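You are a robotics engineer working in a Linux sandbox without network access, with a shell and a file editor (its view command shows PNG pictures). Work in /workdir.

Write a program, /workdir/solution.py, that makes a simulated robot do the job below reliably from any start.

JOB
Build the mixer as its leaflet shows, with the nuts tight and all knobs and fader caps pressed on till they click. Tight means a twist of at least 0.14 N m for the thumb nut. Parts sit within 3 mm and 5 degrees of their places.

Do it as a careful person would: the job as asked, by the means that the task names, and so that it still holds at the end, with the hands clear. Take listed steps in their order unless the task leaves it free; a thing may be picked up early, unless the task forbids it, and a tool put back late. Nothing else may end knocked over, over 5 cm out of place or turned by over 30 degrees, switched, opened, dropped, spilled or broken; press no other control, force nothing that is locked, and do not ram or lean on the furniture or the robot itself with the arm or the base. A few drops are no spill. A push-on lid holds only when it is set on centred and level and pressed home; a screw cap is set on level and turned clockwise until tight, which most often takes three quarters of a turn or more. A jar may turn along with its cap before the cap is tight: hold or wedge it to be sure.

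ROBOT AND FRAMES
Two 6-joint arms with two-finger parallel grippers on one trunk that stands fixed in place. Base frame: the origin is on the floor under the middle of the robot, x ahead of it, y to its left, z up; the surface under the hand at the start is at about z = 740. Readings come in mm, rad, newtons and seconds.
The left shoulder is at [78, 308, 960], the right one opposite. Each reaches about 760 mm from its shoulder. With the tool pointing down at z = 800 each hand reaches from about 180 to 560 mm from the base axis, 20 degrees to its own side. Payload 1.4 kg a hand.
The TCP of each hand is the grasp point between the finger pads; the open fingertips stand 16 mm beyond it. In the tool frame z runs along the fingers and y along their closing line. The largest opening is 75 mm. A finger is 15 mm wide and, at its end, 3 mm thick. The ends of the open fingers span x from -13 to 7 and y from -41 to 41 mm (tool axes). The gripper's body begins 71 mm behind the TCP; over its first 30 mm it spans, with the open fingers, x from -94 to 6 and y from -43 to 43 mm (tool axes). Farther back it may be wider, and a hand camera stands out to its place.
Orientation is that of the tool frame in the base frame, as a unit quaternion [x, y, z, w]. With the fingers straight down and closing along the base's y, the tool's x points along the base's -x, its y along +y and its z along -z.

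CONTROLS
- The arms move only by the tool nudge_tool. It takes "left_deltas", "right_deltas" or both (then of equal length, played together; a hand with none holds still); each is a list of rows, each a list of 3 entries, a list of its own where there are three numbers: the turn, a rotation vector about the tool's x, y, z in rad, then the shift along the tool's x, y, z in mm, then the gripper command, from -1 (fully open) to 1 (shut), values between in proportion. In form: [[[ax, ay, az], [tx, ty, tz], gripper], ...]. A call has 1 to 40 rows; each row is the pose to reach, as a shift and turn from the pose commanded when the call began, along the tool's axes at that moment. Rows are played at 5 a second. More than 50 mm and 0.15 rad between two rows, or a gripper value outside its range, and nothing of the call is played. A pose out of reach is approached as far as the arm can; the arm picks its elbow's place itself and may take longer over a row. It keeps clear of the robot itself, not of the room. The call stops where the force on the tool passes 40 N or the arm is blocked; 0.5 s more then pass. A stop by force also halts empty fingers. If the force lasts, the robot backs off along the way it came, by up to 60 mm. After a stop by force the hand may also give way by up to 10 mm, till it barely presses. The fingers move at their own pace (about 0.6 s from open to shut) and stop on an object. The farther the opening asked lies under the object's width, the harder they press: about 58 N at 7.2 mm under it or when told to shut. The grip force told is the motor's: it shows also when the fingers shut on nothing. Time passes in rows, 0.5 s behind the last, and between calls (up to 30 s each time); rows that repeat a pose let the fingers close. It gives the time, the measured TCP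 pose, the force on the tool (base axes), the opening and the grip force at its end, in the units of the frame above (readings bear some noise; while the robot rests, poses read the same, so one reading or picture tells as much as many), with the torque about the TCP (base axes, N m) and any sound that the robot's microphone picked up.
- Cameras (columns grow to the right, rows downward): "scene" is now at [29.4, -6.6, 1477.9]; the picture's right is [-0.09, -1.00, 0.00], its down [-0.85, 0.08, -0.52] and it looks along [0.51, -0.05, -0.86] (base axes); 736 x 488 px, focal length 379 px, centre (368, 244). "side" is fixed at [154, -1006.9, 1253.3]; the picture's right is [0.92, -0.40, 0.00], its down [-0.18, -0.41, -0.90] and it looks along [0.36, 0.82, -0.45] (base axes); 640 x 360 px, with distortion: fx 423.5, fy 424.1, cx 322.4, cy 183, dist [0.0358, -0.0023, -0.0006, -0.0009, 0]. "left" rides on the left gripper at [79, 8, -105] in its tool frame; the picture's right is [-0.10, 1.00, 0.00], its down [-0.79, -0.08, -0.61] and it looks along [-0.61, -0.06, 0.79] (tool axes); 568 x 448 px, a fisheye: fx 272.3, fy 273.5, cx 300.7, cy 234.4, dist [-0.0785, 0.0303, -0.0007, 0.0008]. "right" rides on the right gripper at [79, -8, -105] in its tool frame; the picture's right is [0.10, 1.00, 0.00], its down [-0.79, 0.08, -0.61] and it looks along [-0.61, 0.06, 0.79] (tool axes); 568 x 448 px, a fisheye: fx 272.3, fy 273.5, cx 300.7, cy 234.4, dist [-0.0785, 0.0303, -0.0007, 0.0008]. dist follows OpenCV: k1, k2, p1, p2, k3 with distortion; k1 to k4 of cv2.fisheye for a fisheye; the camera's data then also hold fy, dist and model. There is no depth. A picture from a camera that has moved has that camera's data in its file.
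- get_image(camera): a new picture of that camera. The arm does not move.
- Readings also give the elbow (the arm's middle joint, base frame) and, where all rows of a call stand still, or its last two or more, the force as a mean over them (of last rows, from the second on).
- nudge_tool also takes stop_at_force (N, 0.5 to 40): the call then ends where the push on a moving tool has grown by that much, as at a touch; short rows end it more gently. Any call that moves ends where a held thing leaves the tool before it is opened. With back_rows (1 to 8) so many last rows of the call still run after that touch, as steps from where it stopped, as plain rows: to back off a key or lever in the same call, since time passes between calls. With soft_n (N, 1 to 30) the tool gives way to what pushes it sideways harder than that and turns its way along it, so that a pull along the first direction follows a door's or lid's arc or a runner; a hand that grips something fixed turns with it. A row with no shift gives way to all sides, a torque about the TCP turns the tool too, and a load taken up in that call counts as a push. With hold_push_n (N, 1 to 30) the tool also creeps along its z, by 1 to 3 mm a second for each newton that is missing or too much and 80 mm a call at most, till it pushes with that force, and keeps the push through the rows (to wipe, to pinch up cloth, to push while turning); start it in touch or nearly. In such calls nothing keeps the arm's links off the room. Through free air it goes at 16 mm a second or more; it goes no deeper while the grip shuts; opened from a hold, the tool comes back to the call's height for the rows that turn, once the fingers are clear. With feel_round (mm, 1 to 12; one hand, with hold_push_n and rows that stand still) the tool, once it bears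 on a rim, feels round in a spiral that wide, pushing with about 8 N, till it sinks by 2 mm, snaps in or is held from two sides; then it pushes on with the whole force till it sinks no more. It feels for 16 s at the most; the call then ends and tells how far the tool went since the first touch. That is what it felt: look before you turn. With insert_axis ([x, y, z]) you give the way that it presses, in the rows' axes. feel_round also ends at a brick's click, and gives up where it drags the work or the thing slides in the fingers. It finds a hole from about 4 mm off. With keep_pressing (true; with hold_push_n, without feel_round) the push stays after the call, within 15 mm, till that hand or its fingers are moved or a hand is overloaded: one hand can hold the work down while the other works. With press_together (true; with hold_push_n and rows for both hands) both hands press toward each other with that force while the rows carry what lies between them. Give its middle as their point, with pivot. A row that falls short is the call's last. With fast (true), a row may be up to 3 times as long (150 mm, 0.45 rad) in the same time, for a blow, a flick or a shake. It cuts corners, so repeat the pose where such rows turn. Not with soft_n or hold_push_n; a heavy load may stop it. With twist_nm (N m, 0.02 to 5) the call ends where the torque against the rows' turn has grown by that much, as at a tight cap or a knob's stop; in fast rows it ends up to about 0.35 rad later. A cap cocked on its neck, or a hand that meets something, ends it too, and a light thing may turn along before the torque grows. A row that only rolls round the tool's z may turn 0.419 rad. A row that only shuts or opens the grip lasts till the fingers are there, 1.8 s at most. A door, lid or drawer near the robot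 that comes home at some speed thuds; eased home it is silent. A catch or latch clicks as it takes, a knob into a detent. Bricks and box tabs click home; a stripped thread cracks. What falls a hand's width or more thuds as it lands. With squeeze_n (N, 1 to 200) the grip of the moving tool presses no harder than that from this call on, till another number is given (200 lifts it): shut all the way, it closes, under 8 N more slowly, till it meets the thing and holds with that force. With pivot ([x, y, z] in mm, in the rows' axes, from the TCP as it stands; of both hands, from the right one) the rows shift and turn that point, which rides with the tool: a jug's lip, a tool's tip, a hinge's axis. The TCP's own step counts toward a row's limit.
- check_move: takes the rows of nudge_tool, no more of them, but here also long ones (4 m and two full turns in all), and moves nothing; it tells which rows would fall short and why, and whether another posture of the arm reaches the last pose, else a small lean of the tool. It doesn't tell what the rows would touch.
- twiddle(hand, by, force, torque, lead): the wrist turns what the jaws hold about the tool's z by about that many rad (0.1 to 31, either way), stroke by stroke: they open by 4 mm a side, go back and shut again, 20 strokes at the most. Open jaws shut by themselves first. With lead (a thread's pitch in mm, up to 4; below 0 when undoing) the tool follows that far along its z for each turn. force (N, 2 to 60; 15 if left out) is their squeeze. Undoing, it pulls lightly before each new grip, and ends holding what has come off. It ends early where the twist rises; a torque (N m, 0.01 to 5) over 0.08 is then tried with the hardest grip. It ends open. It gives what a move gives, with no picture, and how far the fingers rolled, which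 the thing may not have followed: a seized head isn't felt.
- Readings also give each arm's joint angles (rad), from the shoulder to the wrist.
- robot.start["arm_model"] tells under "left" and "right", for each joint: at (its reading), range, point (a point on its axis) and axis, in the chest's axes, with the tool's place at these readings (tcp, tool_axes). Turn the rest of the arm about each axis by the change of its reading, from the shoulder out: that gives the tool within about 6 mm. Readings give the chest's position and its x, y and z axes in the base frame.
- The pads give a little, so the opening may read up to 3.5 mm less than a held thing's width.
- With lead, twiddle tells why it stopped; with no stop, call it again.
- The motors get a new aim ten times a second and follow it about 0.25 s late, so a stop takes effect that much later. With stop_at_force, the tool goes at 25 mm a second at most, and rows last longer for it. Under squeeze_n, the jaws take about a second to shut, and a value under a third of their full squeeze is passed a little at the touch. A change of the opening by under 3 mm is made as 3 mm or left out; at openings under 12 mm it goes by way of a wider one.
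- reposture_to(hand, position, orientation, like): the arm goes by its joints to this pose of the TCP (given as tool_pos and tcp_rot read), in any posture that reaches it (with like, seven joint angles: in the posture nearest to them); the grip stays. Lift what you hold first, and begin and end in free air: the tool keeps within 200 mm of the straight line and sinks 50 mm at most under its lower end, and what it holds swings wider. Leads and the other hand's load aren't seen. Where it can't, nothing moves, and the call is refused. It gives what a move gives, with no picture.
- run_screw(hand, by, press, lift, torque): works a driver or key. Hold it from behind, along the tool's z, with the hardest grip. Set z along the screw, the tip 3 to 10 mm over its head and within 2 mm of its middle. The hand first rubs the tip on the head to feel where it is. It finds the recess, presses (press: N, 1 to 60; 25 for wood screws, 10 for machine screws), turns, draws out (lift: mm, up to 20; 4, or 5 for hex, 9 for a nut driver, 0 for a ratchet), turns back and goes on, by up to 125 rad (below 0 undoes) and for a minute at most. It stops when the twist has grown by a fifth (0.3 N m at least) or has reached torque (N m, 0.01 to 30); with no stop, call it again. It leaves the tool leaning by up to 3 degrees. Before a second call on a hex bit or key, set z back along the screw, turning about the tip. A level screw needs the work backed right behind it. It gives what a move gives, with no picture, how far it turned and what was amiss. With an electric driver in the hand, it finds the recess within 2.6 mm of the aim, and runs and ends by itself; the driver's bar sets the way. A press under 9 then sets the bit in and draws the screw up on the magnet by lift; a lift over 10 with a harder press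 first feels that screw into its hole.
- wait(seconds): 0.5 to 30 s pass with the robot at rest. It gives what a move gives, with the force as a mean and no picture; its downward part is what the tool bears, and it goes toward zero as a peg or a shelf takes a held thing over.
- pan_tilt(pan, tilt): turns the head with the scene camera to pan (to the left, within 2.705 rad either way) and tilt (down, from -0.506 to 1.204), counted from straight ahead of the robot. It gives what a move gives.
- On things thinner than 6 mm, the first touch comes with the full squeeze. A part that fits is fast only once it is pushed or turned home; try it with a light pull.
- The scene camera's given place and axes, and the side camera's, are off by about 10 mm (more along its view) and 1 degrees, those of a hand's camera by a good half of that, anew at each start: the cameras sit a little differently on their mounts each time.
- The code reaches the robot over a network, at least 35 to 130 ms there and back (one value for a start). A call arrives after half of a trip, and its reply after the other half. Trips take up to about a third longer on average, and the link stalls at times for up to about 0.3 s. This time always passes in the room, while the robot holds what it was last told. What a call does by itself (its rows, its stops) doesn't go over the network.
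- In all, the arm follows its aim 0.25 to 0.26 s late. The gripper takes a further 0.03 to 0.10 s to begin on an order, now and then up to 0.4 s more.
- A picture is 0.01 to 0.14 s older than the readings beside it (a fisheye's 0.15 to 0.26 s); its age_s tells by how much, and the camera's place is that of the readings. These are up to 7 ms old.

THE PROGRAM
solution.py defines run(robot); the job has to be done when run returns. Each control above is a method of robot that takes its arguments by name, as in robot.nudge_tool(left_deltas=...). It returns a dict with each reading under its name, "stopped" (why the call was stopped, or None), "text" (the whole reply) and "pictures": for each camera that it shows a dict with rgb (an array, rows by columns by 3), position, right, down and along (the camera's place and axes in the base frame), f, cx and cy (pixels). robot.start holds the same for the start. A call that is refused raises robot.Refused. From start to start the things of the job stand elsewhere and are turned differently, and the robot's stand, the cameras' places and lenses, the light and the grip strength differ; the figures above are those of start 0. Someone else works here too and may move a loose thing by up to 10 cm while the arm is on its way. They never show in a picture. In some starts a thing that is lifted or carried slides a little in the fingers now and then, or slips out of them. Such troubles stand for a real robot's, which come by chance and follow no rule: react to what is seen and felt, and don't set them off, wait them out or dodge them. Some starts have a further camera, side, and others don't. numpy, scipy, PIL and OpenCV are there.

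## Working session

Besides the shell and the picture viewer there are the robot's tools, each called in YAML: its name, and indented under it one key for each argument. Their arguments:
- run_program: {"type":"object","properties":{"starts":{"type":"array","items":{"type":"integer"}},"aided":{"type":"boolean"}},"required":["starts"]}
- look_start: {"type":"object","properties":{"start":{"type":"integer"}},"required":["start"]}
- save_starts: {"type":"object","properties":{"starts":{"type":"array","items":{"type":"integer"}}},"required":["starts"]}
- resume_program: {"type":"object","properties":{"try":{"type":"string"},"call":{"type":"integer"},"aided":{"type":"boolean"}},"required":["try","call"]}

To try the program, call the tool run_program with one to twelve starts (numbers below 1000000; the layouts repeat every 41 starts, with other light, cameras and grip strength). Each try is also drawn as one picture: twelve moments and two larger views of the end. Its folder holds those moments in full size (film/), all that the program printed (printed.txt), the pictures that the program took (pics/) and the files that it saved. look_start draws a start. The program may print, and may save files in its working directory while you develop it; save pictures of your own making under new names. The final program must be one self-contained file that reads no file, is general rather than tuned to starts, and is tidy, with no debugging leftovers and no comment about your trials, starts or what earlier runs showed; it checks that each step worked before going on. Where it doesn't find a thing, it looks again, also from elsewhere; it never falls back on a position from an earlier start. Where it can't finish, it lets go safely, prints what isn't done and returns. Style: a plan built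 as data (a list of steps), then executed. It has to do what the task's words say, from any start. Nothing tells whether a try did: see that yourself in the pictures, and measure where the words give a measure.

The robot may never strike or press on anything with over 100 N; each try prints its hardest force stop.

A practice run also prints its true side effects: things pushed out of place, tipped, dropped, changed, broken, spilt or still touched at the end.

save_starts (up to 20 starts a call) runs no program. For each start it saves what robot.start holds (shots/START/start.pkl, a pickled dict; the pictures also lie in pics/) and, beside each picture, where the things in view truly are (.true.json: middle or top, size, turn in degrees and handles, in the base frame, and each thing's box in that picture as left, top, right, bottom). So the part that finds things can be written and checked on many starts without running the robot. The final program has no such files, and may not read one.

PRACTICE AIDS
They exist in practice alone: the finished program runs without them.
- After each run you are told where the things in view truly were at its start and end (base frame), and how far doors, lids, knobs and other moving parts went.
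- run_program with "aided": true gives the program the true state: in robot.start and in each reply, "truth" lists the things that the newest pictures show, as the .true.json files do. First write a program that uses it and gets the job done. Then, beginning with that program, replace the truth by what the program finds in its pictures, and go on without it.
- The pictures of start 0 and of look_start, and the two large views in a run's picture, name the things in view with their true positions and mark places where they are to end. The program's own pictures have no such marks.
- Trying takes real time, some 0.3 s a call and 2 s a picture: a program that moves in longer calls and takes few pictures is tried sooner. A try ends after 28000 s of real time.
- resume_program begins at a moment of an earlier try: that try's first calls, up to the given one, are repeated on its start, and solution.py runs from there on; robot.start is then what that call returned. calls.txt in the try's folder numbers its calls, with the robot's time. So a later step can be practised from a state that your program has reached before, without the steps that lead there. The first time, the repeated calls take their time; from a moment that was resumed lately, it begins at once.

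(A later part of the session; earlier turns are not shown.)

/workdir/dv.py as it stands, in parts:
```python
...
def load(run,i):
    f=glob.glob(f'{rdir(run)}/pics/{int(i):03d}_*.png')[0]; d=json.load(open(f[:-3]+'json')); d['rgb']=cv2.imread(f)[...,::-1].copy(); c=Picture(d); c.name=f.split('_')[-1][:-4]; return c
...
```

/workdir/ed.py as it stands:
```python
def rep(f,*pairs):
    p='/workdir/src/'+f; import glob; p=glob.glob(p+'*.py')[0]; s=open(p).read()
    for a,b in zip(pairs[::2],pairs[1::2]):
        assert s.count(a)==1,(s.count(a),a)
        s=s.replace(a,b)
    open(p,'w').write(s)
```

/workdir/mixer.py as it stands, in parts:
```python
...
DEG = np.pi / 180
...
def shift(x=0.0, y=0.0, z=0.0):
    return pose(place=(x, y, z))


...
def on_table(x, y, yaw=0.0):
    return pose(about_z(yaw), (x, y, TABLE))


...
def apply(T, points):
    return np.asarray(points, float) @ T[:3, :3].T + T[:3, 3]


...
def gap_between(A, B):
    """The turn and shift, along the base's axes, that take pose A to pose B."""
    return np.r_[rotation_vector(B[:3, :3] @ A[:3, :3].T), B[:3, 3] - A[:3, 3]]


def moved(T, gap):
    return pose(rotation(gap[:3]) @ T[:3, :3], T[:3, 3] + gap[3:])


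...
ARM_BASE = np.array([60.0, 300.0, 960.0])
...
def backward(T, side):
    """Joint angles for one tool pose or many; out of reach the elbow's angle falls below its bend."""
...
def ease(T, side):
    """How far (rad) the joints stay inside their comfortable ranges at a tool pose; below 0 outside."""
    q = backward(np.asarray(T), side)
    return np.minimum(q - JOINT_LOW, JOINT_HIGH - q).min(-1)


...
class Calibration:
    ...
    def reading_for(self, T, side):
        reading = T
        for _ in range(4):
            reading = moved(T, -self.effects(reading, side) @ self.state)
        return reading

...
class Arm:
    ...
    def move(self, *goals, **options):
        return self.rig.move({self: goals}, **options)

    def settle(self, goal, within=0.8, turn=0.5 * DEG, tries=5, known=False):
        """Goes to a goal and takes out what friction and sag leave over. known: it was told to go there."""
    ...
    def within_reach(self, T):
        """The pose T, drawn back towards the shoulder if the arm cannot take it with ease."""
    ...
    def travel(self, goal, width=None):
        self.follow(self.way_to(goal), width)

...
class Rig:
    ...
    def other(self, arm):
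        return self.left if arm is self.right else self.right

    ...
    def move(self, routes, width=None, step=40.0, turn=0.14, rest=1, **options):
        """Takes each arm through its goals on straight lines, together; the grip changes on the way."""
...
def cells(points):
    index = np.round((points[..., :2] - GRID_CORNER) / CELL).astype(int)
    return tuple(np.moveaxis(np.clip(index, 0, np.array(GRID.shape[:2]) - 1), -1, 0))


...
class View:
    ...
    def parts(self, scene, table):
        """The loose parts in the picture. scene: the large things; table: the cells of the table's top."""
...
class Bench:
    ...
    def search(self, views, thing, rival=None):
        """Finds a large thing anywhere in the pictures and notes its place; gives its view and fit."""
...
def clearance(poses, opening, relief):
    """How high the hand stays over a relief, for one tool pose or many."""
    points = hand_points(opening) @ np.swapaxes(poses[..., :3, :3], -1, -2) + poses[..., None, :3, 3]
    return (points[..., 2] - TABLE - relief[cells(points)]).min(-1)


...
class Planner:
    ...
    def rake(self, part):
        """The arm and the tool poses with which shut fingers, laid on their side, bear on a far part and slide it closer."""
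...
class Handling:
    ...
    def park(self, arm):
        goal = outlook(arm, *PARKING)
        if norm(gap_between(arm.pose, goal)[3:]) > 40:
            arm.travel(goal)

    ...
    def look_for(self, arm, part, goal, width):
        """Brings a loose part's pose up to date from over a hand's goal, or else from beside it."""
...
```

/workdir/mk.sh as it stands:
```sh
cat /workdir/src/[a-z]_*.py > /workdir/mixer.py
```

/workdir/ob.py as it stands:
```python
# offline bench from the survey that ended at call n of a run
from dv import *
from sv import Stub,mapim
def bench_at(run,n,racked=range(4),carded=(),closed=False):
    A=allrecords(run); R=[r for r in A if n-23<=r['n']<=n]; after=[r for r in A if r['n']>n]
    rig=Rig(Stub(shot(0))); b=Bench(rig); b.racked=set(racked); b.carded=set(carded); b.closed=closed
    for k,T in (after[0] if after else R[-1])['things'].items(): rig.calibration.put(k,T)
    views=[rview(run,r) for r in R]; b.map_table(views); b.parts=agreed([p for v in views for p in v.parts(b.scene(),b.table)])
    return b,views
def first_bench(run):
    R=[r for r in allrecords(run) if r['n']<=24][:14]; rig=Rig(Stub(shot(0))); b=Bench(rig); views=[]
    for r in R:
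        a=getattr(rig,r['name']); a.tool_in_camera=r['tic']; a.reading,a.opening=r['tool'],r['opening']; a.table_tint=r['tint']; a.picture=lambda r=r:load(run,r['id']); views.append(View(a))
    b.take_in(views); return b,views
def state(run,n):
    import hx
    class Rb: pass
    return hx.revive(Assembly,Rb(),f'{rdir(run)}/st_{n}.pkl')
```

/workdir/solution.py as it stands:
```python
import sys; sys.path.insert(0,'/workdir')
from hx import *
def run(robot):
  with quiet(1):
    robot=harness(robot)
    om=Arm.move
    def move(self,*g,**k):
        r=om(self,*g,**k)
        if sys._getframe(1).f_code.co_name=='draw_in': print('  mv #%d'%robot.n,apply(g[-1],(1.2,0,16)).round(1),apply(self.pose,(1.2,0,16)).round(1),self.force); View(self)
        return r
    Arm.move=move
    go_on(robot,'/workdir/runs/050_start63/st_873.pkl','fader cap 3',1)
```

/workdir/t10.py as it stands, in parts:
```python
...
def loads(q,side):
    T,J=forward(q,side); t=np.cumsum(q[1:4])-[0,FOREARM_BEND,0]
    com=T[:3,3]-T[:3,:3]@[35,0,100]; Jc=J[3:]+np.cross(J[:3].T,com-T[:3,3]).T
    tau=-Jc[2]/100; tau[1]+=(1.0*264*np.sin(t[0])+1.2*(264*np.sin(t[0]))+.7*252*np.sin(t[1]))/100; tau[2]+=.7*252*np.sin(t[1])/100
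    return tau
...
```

```bash
cd /workdir && grep -v "    see" runs/052_start63/out.txt | cut -c1-150 | head -50
```

```text
STEP fader cap 3 #0 t0
  mv #5 [762.2 -93.3 746.6] [767.  -91.4 753.9] [-1.3  0.8  3.6]
  mv #7 [762.2 -93.3 743.6] [768.1 -91.2 753.5] [-2.3 -0.2  3.9]
  mv #9 [762.2 -93.3 740.6] [769.6 -90.2 753. ] [-2.1 -0.1  4.2]
  mv #11 [762.2 -93.3 737.6] [771.  -90.2 752.4] [-0.6 -0.6  4.1]
  mv #13 [ 729.4 -113.1  737.6] [ 733.7 -110.7  742. ] [4.  1.1 0. ]
SURVEY #40 case(452.3,12.3,740.0;-85.3) rack(617.1,338.8,740.0;101.1) cap(752,-97)
[0-40] draw_in cap(760,-96) -> 
  mv #45 [769.  -93.2 746.6] [772.8 -91.4 753.3] [-1.1 -0.5  3.3]
  mv #47 [769.  -93.2 743.6] [773.8 -91.5 753.3] [-3.8 -0.2  4.2]
  mv #49 [769.  -93.2 740.6] [775.3 -90.7 751.8] [-1.8 -0.5  2.4]
  mv #51 [769.  -93.2 737.6] [776.3 -90.3 751.3] [-2.6 -0.1  4.1]
  mv #53 [769.  -93.2 734.6] [777.3 -90.  750.9] [-2.8 -1.   6.2]
  mv #55 [728.8 -94.6 734.6] [740.6 -91.5 753.5] [3.8 0.5 1.2]
SURVEY #82 case(451.9,11.9,740.0;-85.3) rack(617.1,338.6,740.0;101.0) cap(723,-98)
[40-82] draw_in cap(760,-93) -> 
  mv #87 [740.9 -88.8 746.5] [744.  -87.  750.5] [-1.5 -0.5  2.9]
  mv #89 [740.9 -88.8 743.5] [745.8 -86.1 750.5] [-2.9 -0.7  3. ]
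  mv #91 [740.9 -88.8 740.5] [746.6 -86.  749.9] [-2.7 -0.7  3. ]
  mv #93 [740.9 -88.8 737.5] [748.5 -85.4 749.1] [-1.8 -1.2  3.7]
  mv #95 [740.9 -88.8 734.5] [749.7 -84.6 748.8] [-2.5 -1.   4.8]
  mv #97 [740.9 -88.8 731.5] [751.6 -84.4 748.9] [-3.3 -1.4  4.7]
  mv #99 [ 695.  -102.8  731.5] [709.4 -97.7 751. ] [-1.9  0.1  4.2]
SURVEY #126 case(451.8,11.7,740.0;-85.4) rack(617.1,338.5,740.0;101.0) cap(690,-108)
[82-126] draw_in cap(727,-94) -> 
[126-131] pick cap(695,-106) T(r,50,w24,tilt44) -> 
[131-140] set_down R(op36.9) (384.0,6.2,792.0;-85.4) -> 
[140-145] pick cap(381,18) T(r,3,w13,tilt0) -> 
[145-149] hover R(op12.2) case (23.0,-38.0,63.0;0.0) 12 2.00 -> (453.5,12.9,740.3;-85.5)
    held (0.3,3.1,-0.3)
    held (-0.3,0.9,-0.0)
    held (0.6,-0.5,0.0)
    held (-0.6,-0.7,0.0)
    held (0.3,0.5,-8.6)
[145-171] thread R(op12.2) cap@23,-38 -> (453.5,12.9,740.3;-85.5)
    #172  heard: snap
[171-172] press R(op12.2) (417.7,-13.3,813.5;160.7) 0 -> True
[176-176] height_on_pin vr (18.5,-24.8,241.4;175.1) cap@23,-38 -> 0.55
built
```

```bash
cd /workdir && python3 - <<'E'
import pickle,glob,json,numpy as np,re
st=pickle.load(open('shots/0/start.pkl','rb'))
print([ (j['range']) for j in st['arm_model']['right']['joints']] if 'joints' in st['arm_model']['right'] else st['arm_model']['right'])
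best={}
for f in glob.glob('runs/*/out.txt'):
    s=int(re.search(r'start(\d+)',f)[1])%41
    for l in open(f):
        if l.startswith('SURVEY #24 '):
            ps=[(k,int(x),int(y)) for k,x,y in re.findall(r'(\w+)\((-?\d+),(-?\d+)\)',l)]
            d=sorted(((round(min(np.hypot(x-60,y-300),np.hypot(x-60,y+300))),k,x,y) for k,x,y in ps),reverse=True)[:2]
            best[s]=d
for s in sorted(best): print(s,best[s])
E
```

```text
{'at': [0.10594, 0.29863, 0.0, 1.5221, 1.32558, 1.56731, 0.10507], 'range': [[-2.58309, 3.01942], [-1.53589, 2.05949], [0.0, 0.0], [0.03491, 3.05433], [-1.53589, 1.53589], [0.03491, 3.10669], [-2.05949, 2.05949]], 'point': [[60.0, -300.0, -40.9], [79.9, -297.9, 0.0], [79.9, -297.9, 0.0], [157.1, -289.7, 252.3], [408.0, -263.0, 249.8], [446.9, -258.9, 175.6], [407.4, -263.0, 140.5]], 'axis': [[0.0, 0.0, 1.0], [-0.1057, 0.9944, 0.0], [0.0, 0.0, 0.0], [-0.1057, 0.9944, 0.0], [-0.1057, 0.9944, 0.0], [-0.9944, -0.1057, 0.0047], [-0.0051, 0.003, -1.0]], 'slides': [False, False, False, False, False, False, False], 'tcp': [362.8, -262.6, 9.8], 'tool_axes': [[-1.0, -0.0009, 0.0051], [-0.0009, 1.0, 0.003], [-0.0051, 0.003, -1.0]]}
0 [(475, 'cap', 440, -15), (454, 'blue', 492, -441)]
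1 [(676, 'nut', 705, 502), (566, 'blue', 593, -109)]
2 [(626, 'nut', 657, 487), (532, 'black', 581, -193)]
3 [(581, 'red', 596, 525), (499, 'nut', 460, 1)]
4 [(528, 'cap', 579, -204), (528, 'blue', 529, -58)]
5 [(557, 'blue', 586, -116), (543, 'blue', 570, 487)]
6 [(535, 'blue', 569, -135), (461, 'nut', 436, -33)]
7 [(631, 'blue', 690, 327), (531, 'cap', 585, -222)]
8 [(497, 'blue', 514, 503), (460, 'blue', 462, -76)]
9 [(458, 'black', 459, -75), (457, 'cap', 425, 25)]
10 [(499, 'blue', 529, 471), (471, 'red', 525, 372)]
11 [(538, 'nut', 595, 358), (489, 'cap', 469, -32)]
12 [(414, 'cap', 410, -79), (413, 'nut', 436, -129)]
13 [(499, 'nut', 490, 46), (473, 'blue', 438, 15)]
14 [(527, 'blue', 575, 413), (467, 'black', 464, -66)]
15 [(806, 'cap', 866, -298), (541, 'yellow', 585, -169)]
16 [(655, 'red', 704, 419), (467, 'blue', 432, 18)]
17 [(713, 'cap', 747, -108), (586, 'blue', 629, -161)]
18 [(516, 'red', 546, 473), (459, 'nut', 476, 495)]
19 [(570, 'red', 588, 516), (481, 'yellow', 453, -23)]
20 [(540, 'nut', 573, 469), (441, 'red', 406, 26)]
21 [(460, 'red', 445, 48), (437, 'yellow', 497, -290)]
22 [(718, 'cap', 750, -101), (500, 'red', 530, -130)]
23 [(628, 'black', 674, -169), (546, 'nut', 566, 506)]
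```

```bash
cd /workdir && python3 - <<'E'
from ed import rep
rep('h','''        poses = [arm.within_reach(shift(*part.place - before) @ T) for T in poses]
        arm.travel(arm.within_reach(shift(z=25) @ poses[0]))
        arm.settle(shift(z=10) @ poses[0], 2, 1 * DEG, 4)
        for depth in range(6, 26, 3):  # so far out, friction alone holds the hand some 7 mm over its aim
            arm.move(shift(z=-depth) @ poses[0], step=3, rest=3)
            sunk = gap_between(arm.pose, poses[0])[5]
            if sunk > 7 or depth - sunk > 14:
                break
''','''        poses = [arm.within_reach(shift(*part.place - before) @ T, STRETCH) for T in poses]
        arm.travel(arm.within_reach(shift(z=25) @ poses[0], STRETCH))
        arm.settle(shift(z=10) @ poses[0], 2, 1 * DEG, 4)
        for depth in range(6, 26, 3):  # so far out the arm is soft: 10 mm of lag are a light push
            arm.move(shift(z=-depth) @ poses[0], step=3, rest=3)
            sunk = gap_between(arm.pose, poses[0])[5]
            if sunk > 7 or depth - sunk > 10:
                break
''')
rep('d','''    def within_reach(self, T):
        """The pose T, drawn back towards the shoulder if the arm cannot take it with ease."""''','''    def within_reach(self, T, strain=0.0):
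        """The pose T, drawn back towards the shoulder if the arm cannot take it with ease, or with some strain (rad)."""''',
'if ease(nearer, self.side) > 0:','if ease(nearer, self.side) > -strain:')
rep('g','''        choices = (6, 2, -2, -6), (0, 12, -12, 24, -24)''','''        choices = (14, 9, 5, 1, -4), (0, 12, -12, 24, -24)''',
'''            if ease(way @ hold, arm.side).min() > 0 and clearance(way @ hold, 0, relief).min() > 2 and not wide[cells(way[:, :3, 3])].any():
                return arm, way @ hold''','''            free = clearance(way @ hold, 0, relief).min() > 2 and not wide[cells(way[:, :3, 3])].any()
            if free and ease(way @ hold, arm.side).min() > -0.7 * STRETCH:
                return arm, way @ hold''',
'PIN_OPENING = 15.0','STRETCH = 0.3  # how much straighter than is comfortable an elbow may be for a part that is far away\nPIN_OPENING = 15.0')
E
sh mk.sh; cat > t76.py <<'E'
from ob import *
w=state('050_start63',873); b=w.bench; p=b.parts[0]
for x,y in ((740,-100),(750,-100),(760,-96),(770,-96),(780,-96),(790,-96),(760,-300),(780,-300),(800,-300)):
    p.pose=on_table(x,y,32*DEG)
    try:
        a,P=w.planner.rake(p); tip=apply(P[0],(0,0,16)); print(x,y,round(np.hypot(x-60,y+300)),a.name,'tip beyond centre %.0f'%norm(tip[:2]-p.place),'tilt %.0f'%(np.arccos(-P[0,2,2])/DEG),backward(P[0],a.side).round(2))
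    except Trouble as e: print(x,y,round(np.hypot(x-60,y+300)),e)
E
python3 t76.py
```

```text
740 -100 709 right tip beyond centre 24 tilt 54 [0.21 1.51 0.62 0.07 1.51 1.67]
750 -100 718 right tip beyond centre 24 tilt 58 [ 0.21  1.56  0.58 -0.    1.51  1.67]
760 -96 729 right tip beyond centre 20 tilt 58 [0.26 1.56 0.57 0.   1.73 1.81]
770 -96 739 right tip beyond centre 9 tilt 58 [ 0.24  1.57  0.55  0.07  1.19 -1.96]
780 -96 748 the cap part is out of reach
790 -96 758 the cap part is out of reach
760 -300 700 right tip beyond centre 26 tilt 50 [-0.07  1.51  0.56  0.2   1.51  1.66]
780 -300 720 right tip beyond centre 24 tilt 58 [ 0.03  1.51  0.68 -0.05  1.42 -1.81]
800 -300 740 right tip beyond centre 6 tilt 58 [ 0.02  1.53  0.64 -0.03  1.41 -1.81]
```

resume_program:
  try: "050_start63"
  call: 873
  aided: true

```text
start 63: the program ran to its end; ended at 2354 s after 373 calls; force stops 4, the hardest at 58 N; side effects: none; picture: runs/053_start63/film.png
truly, at the start (base frame, mm): mixer case middle [565.0, 57.0, 770.0], turned -88.0 degrees; channel card middle [601.0, 383.0, 776.0], turned -81.0 degrees; channel card middle [621.0, 252.0, 776.0], turned -81.0 degrees; channel card middle [608.0, 339.0, 776.0], turned -81.0 degrees; main card middle [614.0, 296.0, 776.0], turned -81.0 degrees; faceplate middle [674.0, -287.0, 758.0], turned 177.0 degrees; thumb nut middle [403.0, 314.0, 746.0], turned 32.0 degrees; thumb nut middle [385.0, 270.0, 746.0], turned -56.0 degrees; thumb nut middle [425.0, -20.0, 746.0], turned 56.0 degrees; thumb nut middle [462.0, -176.0, 746.0], turned 48.0 degrees; red knob middle [406.0, 207.0, 749.0], turned 26.0 degrees; red knob middle [371.0, -102.0, 749.0], turned 31.0 degrees; red knob middle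 [508.0, -144.0, 749.0], turned -167.0 degrees; blue knob middle [450.0, 305.0, 749.0], turned 152.0 degrees; blue knob middle [411.0, 135.0, 749.0], turned 167.0 degrees; blue knob middle [413.0, 371.0, 749.0], turned 62.0 degrees
truly, at the end (base frame, mm): mixer case middle [434.0, -2.0, 770.0], turned -87.0 degrees; channel card middle [431.0, 67.0, 778.0], turned -87.0 degrees; channel card middle [435.0, -25.0, 778.0], turned -87.0 degrees; channel card middle [433.0, 21.0, 778.0], turned -87.0 degrees; faceplate middle [434.0, -1.0, 808.0], turned -88.0 degrees; thumb nut middle [505.0, 112.0, 799.0], turned -7.0 degrees; thumb nut middle [354.0, 106.0, 799.0], turned -58.0 degrees; thumb nut middle [515.0, -109.0, 799.0], turned 2.0 degrees; thumb nut middle [363.0, -116.0, 799.0], turned -3.0 degrees; red knob middle [483.0, 69.0, 803.0], turned 105.0 degrees; red knob middle [487.0, -22.0, 803.0], turned 36.0 degrees; red knob middle [485.0, 23.0, 803.0], turned -70.0 degrees; blue knob middle [447.0, 22.0, 803.0], turned 36.0 degrees; blue knob middle [449.0, -24.0, 803.0], turned 52.0 degrees; blue knob middle [445.0, 67.0, 803.0], turned -8.0 degrees; yellow knob middle [489.0, -68.0, 803.0], turned 159.0 degrees
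built
```

```bash
cd /workdir && grep -v "    see" runs/053_start63/out.txt | cut -c1-150 | head -40
```

```text
STEP fader cap 3 #0 t0
  mv #8 [774.7 -84.4 746.6] [777.8 -83.  749.7] [ 9.5  1.8 -2. ]
  mv #10 [774.7 -84.4 743.6] [777.9 -83.  749. ] [ 3.4  1.4 -0.3]
  mv #12 [774.7 -84.4 740.6] [779.1 -82.7 748.3] [ 6.7  1.7 -1.5]
  mv #14 [774.7 -84.4 737.6] [779.2 -82.2 745.9] [-0.1  1.4 -1.2]
    #16 stopped in row 14 (right hand): the force on the tool passed its limit at 50 N (the readings are from after the stop); the commanded pose is n
  mv #16 [734.4 -96.  737.6] [771.8 -86.1 859.3] [-8.4 -1.2  5.6]
SURVEY #43 case(452.2,12.1,740.0;-85.3) rack(617.2,338.5,740.0;101.1) cap(751,-96) black(783,-43)
[0-43] draw_in cap(758,-90) -> 
  mv #51 [773.9 -84.4 746.6] [776.3 -82.6 750.8] [4.6 1.  0.8]
  mv #53 [773.9 -84.4 743.6] [776.6 -82.2 750.6] [-4.7 -2.3  2.9]
  mv #55 [773.9 -84.4 740.6] [779.2 -81.8 750.2] [ 6.7  1.7 -0.5]
  mv #57 [773.9 -84.4 737.6] [779.4 -81.1 749.8] [5.4 1.7 1.7]
  mv #59 [ 737.4 -105.5  737.6] [758.8 -97.5 789.7] [-15.4  -3.8  13.8]
SURVEY #86 case(451.8,11.8,740.0;-85.4) rack(617.2,338.1,740.0;101.0) cap(750,-93)
[43-86] draw_in cap(761,-92) -> 
    #87  right hand out of reach, approached as far as the arm can: row 1 (row 1: joint 4 at its end (1 is at the shoulder); short by 16.0 mm and 0.0 
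[86-87] draw_in RAISED Trouble('the right arm was stopped on its way')
fader cap 3: the right arm was stopped on its way
[87-88] free_hands -> 
SURVEY #110 case(451.6,11.6,740.0;-85.4) rack(616.8,338.4,740.0;-79.1) cap(749,-96)
  mv #117 [774.4 -85.7 746.6] [776.4 -85.5 750. ] [ 7.1  1.8 -1.9]
  mv #119 [774.4 -85.7 743.6] [777.1 -84.6 749.4] [-1.4  0.5  0.5]
  mv #121 [774.4 -85.7 740.6] [778.5 -84.6 747.9] [-5.5 -0.3  2. ]
  mv #123 [774.4 -85.7 737.6] [777.8 -84.5 745.9] [-3.2 -1.   1.6]
  mv #125 [774.4 -85.7 734.6] [774.2 -85.5 733.2] [ 7.5  2.2 -3.4]
    #127 stopped in row 14 (right hand): the force on the tool passed its limit at 58 N (the readings are from after the stop); the commanded pose is 
  mv #127 [734.2 -97.6 734.6] [773.3 -88.1 864.2] [-7.3 -0.3  4. ]
SURVEY #154 case(451.6,11.4,740.0;-85.4) rack(617.2,337.8,740.0;-79.1) cap(753,-96) cap(703,-113) nut(614,-31)
[110-154] draw_in cap(758,-92) -> 
    #155  right hand out of reach, approached as far as the arm can: row 1 (row 1: joint 4 at its end (1 is at the shoulder); short by 7.0 mm and 0.03
[154-155] pick RAISED Trouble('the right arm was stopped on its way')
fader cap 3: the right arm was stopped on its way
[155-155] free_hands -> 
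SURVEY #177 case(451.5,11.3,740.0;-85.5) rack(617.2,337.8,740.0;101.0) cap(751,-92)
  mv #184 [772.6 -84.2 746.6] [776.1 -83.  751.2] [ 6.9  1.5 -1.2]
  mv #186 [772.6 -84.2 743.6] [777.  -82.5 750.8] [0.8 1.1 0.9]
  mv #188 [772.6 -84.2 740.6] [777.5 -82.3 750. ] [-9.3 -2.4  4.3]
  mv #190 [772.6 -84.2 737.6] [778.4 -82.3 749.6] [-7.3 -2.   4.6]
    #192 stopped in row 14 (right hand): the force on the tool passed its limit at 40 N (the readings are from after the stop); the commanded pose is 
```

```bash
cd /workdir && python3 - <<'E'
import json
for run,a,b in (('053_start63',1,18),('052_start63',1,14),('052_start63',41,56)):
    for l in open(f'runs/{run}/log.jsonl'):
        e=json.loads(l); r=e['r']
        if a<=e['n']<=b and e['call']=='nudge_tool': print(run,e['n'],r['right_tool_pos'],r['right_joint angles'] if 'right_joint angles' in r else [k for k in r if 'joint' in k],r['right_wrist_force'])
E
```

```text
053_start63 1 [743.3, -127.9, 780.8] [0.161, 1.375, 0.0, 0.784, 0.086, 1.473, 1.655] [-9.0, -2.2, 1.9]
053_start63 3 [748.1, -120.3, 754.8] [0.173, 1.511, 0.0, 0.592, 0.162, 1.48, 1.662] [11.7, 2.0, -3.5]
053_start63 4 [749.8, -120.2, 741.4] [0.173, 1.569, 0.0, 0.538, 0.148, 1.48, 1.662] [10.8, 2.3, -4.5]
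053_start63 5 [752.3, -121.0, 748.3] [0.169, 1.553, 0.0, 0.555, 0.127, 1.475, 1.662] [4.9, 2.0, -1.0]
053_start63 6 [751.5, -121.6, 749.2] [0.169, 1.539, 0.0, 0.581, 0.117, 1.475, 1.67] [-10.7, -2.0, 3.7]
053_start63 7 [749.7, -121.3, 743.3] [0.169, 1.552, 0.0, 0.572, 0.124, 1.475, 1.67] [-6.0, -0.6, 0.0]
053_start63 8 [753.7, -120.3, 732.0] [0.169, 1.623, 0.0, 0.489, 0.112, 1.475, 1.67] [9.5, 1.8, -2.0]
053_start63 10 [753.8, -120.3, 731.3] [0.169, 1.625, 0.0, 0.49, 0.108, 1.475, 1.67] [3.4, 1.4, -0.3]
053_start63 12 [755.2, -120.1, 730.2] [0.171, 1.639, 0.0, 0.475, 0.098, 1.475, 1.672] [6.7, 1.7, -1.5]
053_start63 14 [755.3, -119.6, 727.8] [0.171, 1.653, 0.0, 0.456, 0.103, 1.475, 1.672] [-0.1, 1.4, -1.2]
053_start63 16 [753.9, -122.0, 830.2] [0.169, 1.309, 0.0, 1.08, -0.548, 1.48, 1.644] [-8.4, -1.2, 5.6]
053_start63 18 [744.9, -124.9, 807.8] [0.168, 1.304, 0.0, 1.11, -0.485, 1.482, 1.656] [-6.6, -0.2, 2.6]
052_start63 1 [738.8, -132.1, 780.5] [0.258, 1.316, 0.0, 0.848, 0.159, 1.386, -1.827] [0.1, -0.1, 0.6]
052_start63 3 [739.6, -130.4, 760.6] [0.26, 1.37, 0.0, 0.82, 0.133, 1.388, -1.827] [-2.3, -0.4, 1.7]
052_start63 4 [739.7, -131.2, 745.2] [0.26, 1.412, 0.0, 0.794, 0.115, 1.386, -1.827] [7.7, 1.8, -2.1]
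052_start63 5 [743.6, -129.5, 735.6] [0.26, 1.457, 0.0, 0.757, 0.086, 1.386, -1.827] [-1.3, 0.8, 3.6]
052_start63 7 [744.8, -129.3, 734.9] [0.26, 1.463, 0.0, 0.759, 0.068, 1.386, -1.829] [-2.3, -0.2, 3.9]
052_start63 9 [746.5, -128.4, 734.2] [0.26, 1.473, 0.0, 0.744, 0.065, 1.386, -1.829] [-2.1, -0.1, 4.2]
052_start63 11 [747.9, -128.5, 733.4] [0.26, 1.484, 0.0, 0.733, 0.058, 1.386, -1.833] [-0.6, -0.6, 4.1]
052_start63 13 [708.1, -147.1, 722.8] [0.246, 1.3, 0.0, 1.159, -0.157, 1.375, -1.845] [4.0, 1.1, 0.0]
052_start63 41 [745.7, -126.8, 777.5] [0.215, 1.347, 0.0, 0.845, 0.065, 1.689, 1.794] [-3.1, -0.9, 0.7]
052_start63 43 [744.7, -126.0, 759.4] [0.218, 1.388, 0.0, 0.843, 0.023, 1.696, 1.799] [-1.8, -0.6, 2.0]
052_start63 44 [744.0, -126.4, 742.9] [0.218, 1.433, 0.0, 0.817, 0.007, 1.696, 1.799] [-2.9, -1.2, 1.1]
052_start63 45 [748.1, -126.3, 733.4] [0.216, 1.478, 0.0, 0.777, -0.021, 1.696, 1.801] [-1.1, -0.5, 3.3]
052_start63 47 [749.2, -126.4, 733.0] [0.216, 1.485, 0.0, 0.775, -0.035, 1.696, 1.801] [-3.8, -0.2, 4.2]
052_start63 49 [750.9, -125.7, 731.3] [0.216, 1.499, 0.0, 0.757, -0.042, 1.696, 1.803] [-1.8, -0.5, 2.4]
052_start63 51 [752.1, -125.3, 730.5] [0.216, 1.506, 0.0, 0.754, -0.054, 1.696, 1.803] [-2.6, -0.1, 4.1]
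052_start63 53 [753.2, -125.0, 729.9] [0.216, 1.517, 0.0, 0.742, -0.059, 1.696, 1.805] [-2.8, -1.0, 6.2]
052_start63 55 [715.7, -125.1, 730.8] [0.234, 1.333, 0.0, 1.164, -0.319, 1.714, 1.82] [3.8, 0.5, 1.2]
```

```bash
cd /workdir && python3 - <<'E'
import json,glob,numpy as np
for f in sorted(glob.glob('runs/0[345][0-9]_*/log.jsonl')):
    lo=[]
    for l in open(f):
        e=json.loads(l); r=e['r']
        if e['call']=='nudge_tool':
            for a in('left','right'): lo.append((r[a+'_joint angles'][3],a[0],e['n']))
    lo.sort()
    if lo and lo[0][0]<0.66: print(f.split('/')[1],lo[:3])
E
```

```text
030_start2 [(0.648, 'r', 776), (0.663, 'r', 774), (0.663, 'r', 775)]
037_start41 [(0.312, 'l', 127), (0.436, 'l', 128), (0.44, 'l', 129)]
039_start22 [(0.616, 'r', 257), (0.623, 'r', 256), (0.63, 'r', 254)]
049_start50 [(0.358, 'l', 319), (0.361, 'l', 318), (0.368, 'l', 317)]
052_start63 [(0.649, 'r', 131), (0.653, 'r', 130), (0.733, 'r', 11)]
053_start63 [(0.443, 'r', 125), (0.449, 'r', 228), (0.452, 'r', 230)]
```

```bash
cd /workdir && python3 - <<'E'
from ed import rep
rep('h','''shift(*part.place - before) @ T, STRETCH) for''','''shift(*part.place - before) @ T) for''',
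'shift(z=25) @ poses[0], STRETCH))','shift(z=25) @ poses[0]))',
'so far out the arm is soft: 10 mm of lag are a light push','so far out the arm is soft, and this is a light push',
'depth - sunk > 10','depth - sunk > 14')
rep('d','''    def within_reach(self, T, strain=0.0):
        """The pose T, drawn back towards the shoulder if the arm cannot take it with ease, or with some strain (rad)."""''','''    def within_reach(self, T):
        """The pose T, drawn back towards the shoulder if the arm cannot take it with ease."""''',
'if ease(nearer, self.side) > -strain:','if ease(nearer, self.side) > 0:',
'''        return moved(self.rig.calibration.reading_for(goal, self.side), self.trim)
''','''        aim = moved(self.rig.calibration.reading_for(goal, self.side), self.trim)
        inward = ARM_BASE[:2] * [1, self.side] - aim[:2, 3]
        for _ in range(60):
            if backward(aim, self.side)[2] > STRAIGHTEST_ELBOW:
                break
            aim = shift(*inward / norm(inward)) @ aim
        return aim
''',
'TRIM_LIMIT = ','STRAIGHTEST_ELBOW = 0.52  # told to go straighter, the elbow may snap through\nTRIM_LIMIT = ')
rep('g','choices = (14, 9, 5, 1, -4), (0','choices = range(16, -7, -2), (0',
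'ease(way @ hold, arm.side).min() > -0.7 * STRETCH:','ease(way @ hold, arm.side).min() > 0:',
'STRETCH = 0.3  # how much straighter than is comfortable an elbow may be for a part that is far away\n','',
'''            free = clearance(way @ hold, 0, relief).min() > 2 and not wide[cells(way[:, :3, 3])].any()
            if free and ease(way @ hold, arm.side).min() > 0:
                return arm, way @ hold''','''            reached = ease(way @ hold, arm.side).min() > 0
            if reached and clearance(way @ hold, 0, relief).min() > 2 and not wide[cells(way[:, :3, 3])].any():
                return arm, way @ hold''',
'(50, 54, 58, 62), (98, -98), self.arms','range(50, 67, 2), (98, -98, 90, -90), self.arms')
E
sh mk.sh; time python3 t76.py
```

```text
740 -100 709 right tip beyond centre 26 tilt 62 [ 0.21  1.48  0.78 -0.2   1.5   1.53]
750 -100 718 right tip beyond centre 27 tilt 64 [ 0.26  1.51  0.76 -0.24  1.74  1.65]
760 -96 729 right tip beyond centre 19 tilt 66 [ 0.26  1.53  0.75 -0.28  1.74  1.65]
770 -96 739 right tip beyond centre 9 tilt 66 [ 0.26  1.53  0.75 -0.28  1.75  1.65]
780 -96 748 the cap part is out of reach
790 -96 758 the cap part is out of reach
760 -300 700 right tip beyond centre 28 tilt 56 [-0.08  1.45  0.77 -0.05  1.51  1.67]
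780 -300 720 right tip beyond centre 26 tilt 64 [ 0.03  1.51  0.76 -0.23  1.41 -1.65]
800 -300 740 right tip beyond centre 8 tilt 66 [ 0.02  1.53  0.75 -0.28  1.4  -1.65]
real	0m3.359s
user	0m3.063s
sys	0m0.110s
```

```bash
cd /workdir && python3 - <<'E'
from ed import rep
rep('h','''        arm, poses = self.planner.rake(part)
        self.park(self.rig.other(arm))
        before = part.place
        self.look_for(arm, part, poses[0], 0)
        poses = [arm.within_reach(shift(*part.place - before) @ T) for T in poses]
''','''        arm, poses = self.planner.rake(part, self.rig.arms)
        self.park(self.rig.other(arm))
        self.look_for(arm, part, poses[0], 0)
        arm, poses = self.planner.rake(part, [arm])
''')
rep('g','def rake(self, part):','def rake(self, part, arms):','(98, -98, 90, -90), self.arms','(98, -98, 90, -90), arms','range(16, -7, -2)','range(10, -9, -2)')
E
sh mk.sh; sed -i 's/rake(p)/rake(p,w.rig.arms)/' t76.py; python3 t76.py
```

```text
740 -100 709 right tip beyond centre 20 tilt 56 [ 0.21  1.46  0.76 -0.05  1.51  1.67]
750 -100 718 right tip beyond centre 20 tilt 64 [ 0.21  1.51  0.77 -0.25  1.5   1.54]
760 -96 729 right tip beyond centre 19 tilt 66 [ 0.26  1.53  0.75 -0.28  1.74  1.65]
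770 -96 739 right tip beyond centre 9 tilt 66 [ 0.26  1.53  0.75 -0.28  1.75  1.65]
780 -96 748 the cap part is out of reach
790 -96 758 the cap part is out of reach
760 -300 700 right tip beyond centre 22 tilt 54 [-0.08  1.42  0.79 -0.02  1.51  1.67]
780 -300 720 right tip beyond centre 20 tilt 60 [ 0.03  1.48  0.76 -0.13  1.41 -1.66]
800 -300 740 right tip beyond centre 8 tilt 66 [ 0.02  1.53  0.75 -0.28  1.4  -1.65]
```

resume_program:
  try: "050_start63"
  call: 873
  aided: true

```text
start 63: the program ran to its end; ended at 2010 s after 125 calls; force stops 0; side effects: none; picture: runs/054_start63/film.png
truly, at the start (base frame, mm): mixer case middle [565.0, 57.0, 770.0], turned -88.0 degrees; channel card middle [601.0, 383.0, 776.0], turned -81.0 degrees; channel card middle [621.0, 252.0, 776.0], turned -81.0 degrees; channel card middle [608.0, 339.0, 776.0], turned -81.0 degrees; main card middle [614.0, 296.0, 776.0], turned -81.0 degrees; faceplate middle [674.0, -287.0, 758.0], turned 177.0 degrees; thumb nut middle [403.0, 314.0, 746.0], turned 32.0 degrees; thumb nut middle [385.0, 270.0, 746.0], turned -56.0 degrees; thumb nut middle [425.0, -20.0, 746.0], turned 56.0 degrees; thumb nut middle [462.0, -176.0, 746.0], turned 48.0 degrees; red knob middle [406.0, 207.0, 749.0], turned 26.0 degrees; red knob middle [371.0, -102.0, 749.0], turned 31.0 degrees; red knob middle [508.0, -144.0, 749.0], turned -167.0 degrees; blue knob middle [450.0, 305.0, 749.0], turned 152.0 degrees; blue knob middle [411.0, 135.0, 749.0], turned 167.0 degrees; blue knob middle [413.0, 371.0, 749.0], turned 62.0 degrees
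truly, at the end (base frame, mm): mixer case middle [434.0, -2.0, 770.0], turned -87.0 degrees; channel card middle [431.0, 67.0, 778.0], turned -87.0 degrees; channel card middle [435.0, -25.0, 778.0], turned -88.0 degrees; channel card middle [433.0, 21.0, 778.0], turned -87.0 degrees; faceplate middle [434.0, -1.0, 808.0], turned -88.0 degrees; thumb nut middle [505.0, 112.0, 799.0], turned -7.0 degrees; thumb nut middle [354.0, 106.0, 799.0], turned -58.0 degrees; thumb nut middle [515.0, -109.0, 799.0], turned 2.0 degrees; thumb nut middle [363.0, -116.0, 799.0], turned -3.0 degrees; red knob middle [483.0, 69.0, 803.0], turned 105.0 degrees; red knob middle [487.0, -23.0, 803.0], turned 36.0 degrees; red knob middle [485.0, 23.0, 803.0], turned -70.0 degrees; blue knob middle [447.0, 22.0, 803.0], turned 36.0 degrees; blue knob middle [449.0, -24.0, 803.0], turned 52.0 degrees; blue knob middle [445.0, 67.0, 803.0], turned -8.0 degrees; yellow knob middle [489.0, -68.0, 803.0], turned 159.0 degrees
built
```

```bash
cd /workdir && grep -v "    see" runs/054_start63/out.txt | cut -c1-150 | head -40
```

```text
STEP fader cap 3 #0 t0
  mv #6 [772.1 -81.2 746.4] [774.  -80.  750.1] [-2.2 -0.9  3.2]
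  mv #8 [772.1 -81.2 743.4] [775.3 -79.5 749.7] [-2.3 -0.3  2.7]
  mv #10 [772.1 -81.2 740.4] [776.2 -79.1 749.2] [-0.3  0.   3.4]
  mv #12 [772.1 -81.2 737.4] [777.7 -79.  749.2] [-1.3 -0.4  3.9]
  mv #14 [772.1 -81.2 734.4] [778.2 -78.5 749. ] [-3.6 -1.1  4.7]
  mv #16 [772.1 -81.2 731.4] [779.4 -78.  748.8] [-2.6 -0.1  4.7]
  mv #18 [ 735.7 -112.4  731.4] [ 744.8 -107.1  752. ] [3.4 1.5 1.8]
SURVEY #45 case(452.4,12.2,740.0;-85.3) rack(617.3,338.2,740.0;101.1) cap(726,-120)
[0-45] draw_in cap(758,-92) -> 
  mv #50 [ 751.9 -109.   746.6] [ 754.1 -108.2  748.9] [-1.  -0.3  2.9]
  mv #52 [ 751.9 -109.   743.6] [ 755.8 -107.8  748.9] [-3.2  0.5  3. ]
  mv #54 [ 751.9 -109.   740.6] [ 757.5 -107.8  748.2] [-1.9  0.6  3.1]
  mv #56 [ 751.9 -109.   737.6] [ 758.8 -106.9  747.4] [-1.3 -0.4  4. ]
  mv #58 [ 751.9 -109.   734.6] [ 759.9 -107.   746.6] [-2.9 -1.2  3.4]
  mv #60 [ 751.9 -109.   731.6] [ 761.3 -106.8  746.3] [-3.2 -1.3  5.3]
  mv #62 [ 705.6 -121.7  731.6] [ 718.8 -117.6  749.8] [4.2 1.1 1.5]
SURVEY #89 case(452.2,11.7,740.0;-85.4) rack(617.4,338.1,740.0;101.1) cap(689,-125)
[45-89] draw_in cap(732,-116) -> 
[89-94] pick cap(691,-128) T(r,50,w24,tilt44) -> 
[94-102] set_down R(op36.9) (384.4,6.2,792.0;-85.4) -> 
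[102-108] pick cap(381,17) T(r,3,w13,tilt0) -> 
[108-112] hover R(op12.2) case (23.0,-38.0,63.0;0.0) 12 2.00 -> (453.3,13.1,740.2;-85.4)
    held (-0.1,4.1,-0.8)
    held (0.0,0.8,-8.4)
[108-120] thread R(op12.2) cap@23,-38 -> (453.3,13.1,740.2;-85.4)
    #121  heard: snap
[120-121] press R(op12.2) (418.6,-12.5,812.9;-166.3) 0 -> True
[125-125] height_on_pin vr (17.5,-26.4,240.8;175.3) cap@23,-38 -> 0.61
built
```

```bash
cd /workdir && cp full.py solution.py && cat solution.py && sed -n '/def draw_in/,/def clear/p' mixer.py
```

```text
import sys; sys.path.insert(0,'/workdir')
from hx import *
def run(robot):
  with quiet(1):
    M.run(harness(robot))
    def draw_in(self, part):
        """Slides a part that no hand can take closer to the robot."""
        arm, poses = self.planner.rake(part, self.rig.arms)
        self.park(self.rig.other(arm))
        self.look_for(arm, part, poses[0], 0)
        arm, poses = self.planner.rake(part, [arm])
        arm.travel(arm.within_reach(shift(z=25) @ poses[0]))
        arm.settle(shift(z=10) @ poses[0], 2, 1 * DEG, 4)
        for depth in range(6, 26, 3):  # so far out the arm is soft, and this is a light push
            arm.move(shift(z=-depth) @ poses[0], step=3, rest=3)
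            sunk = gap_between(arm.pose, poses[0])[5]
            if sunk > 7 or depth - sunk > 14:
                break
        arm.move(*shift(z=-depth) @ poses, step=5, rest=2)
        self.let_go(arm, 0)
        self.park(arm)
        self.bench.survey()

    def clear(self, path, half, berth):
```

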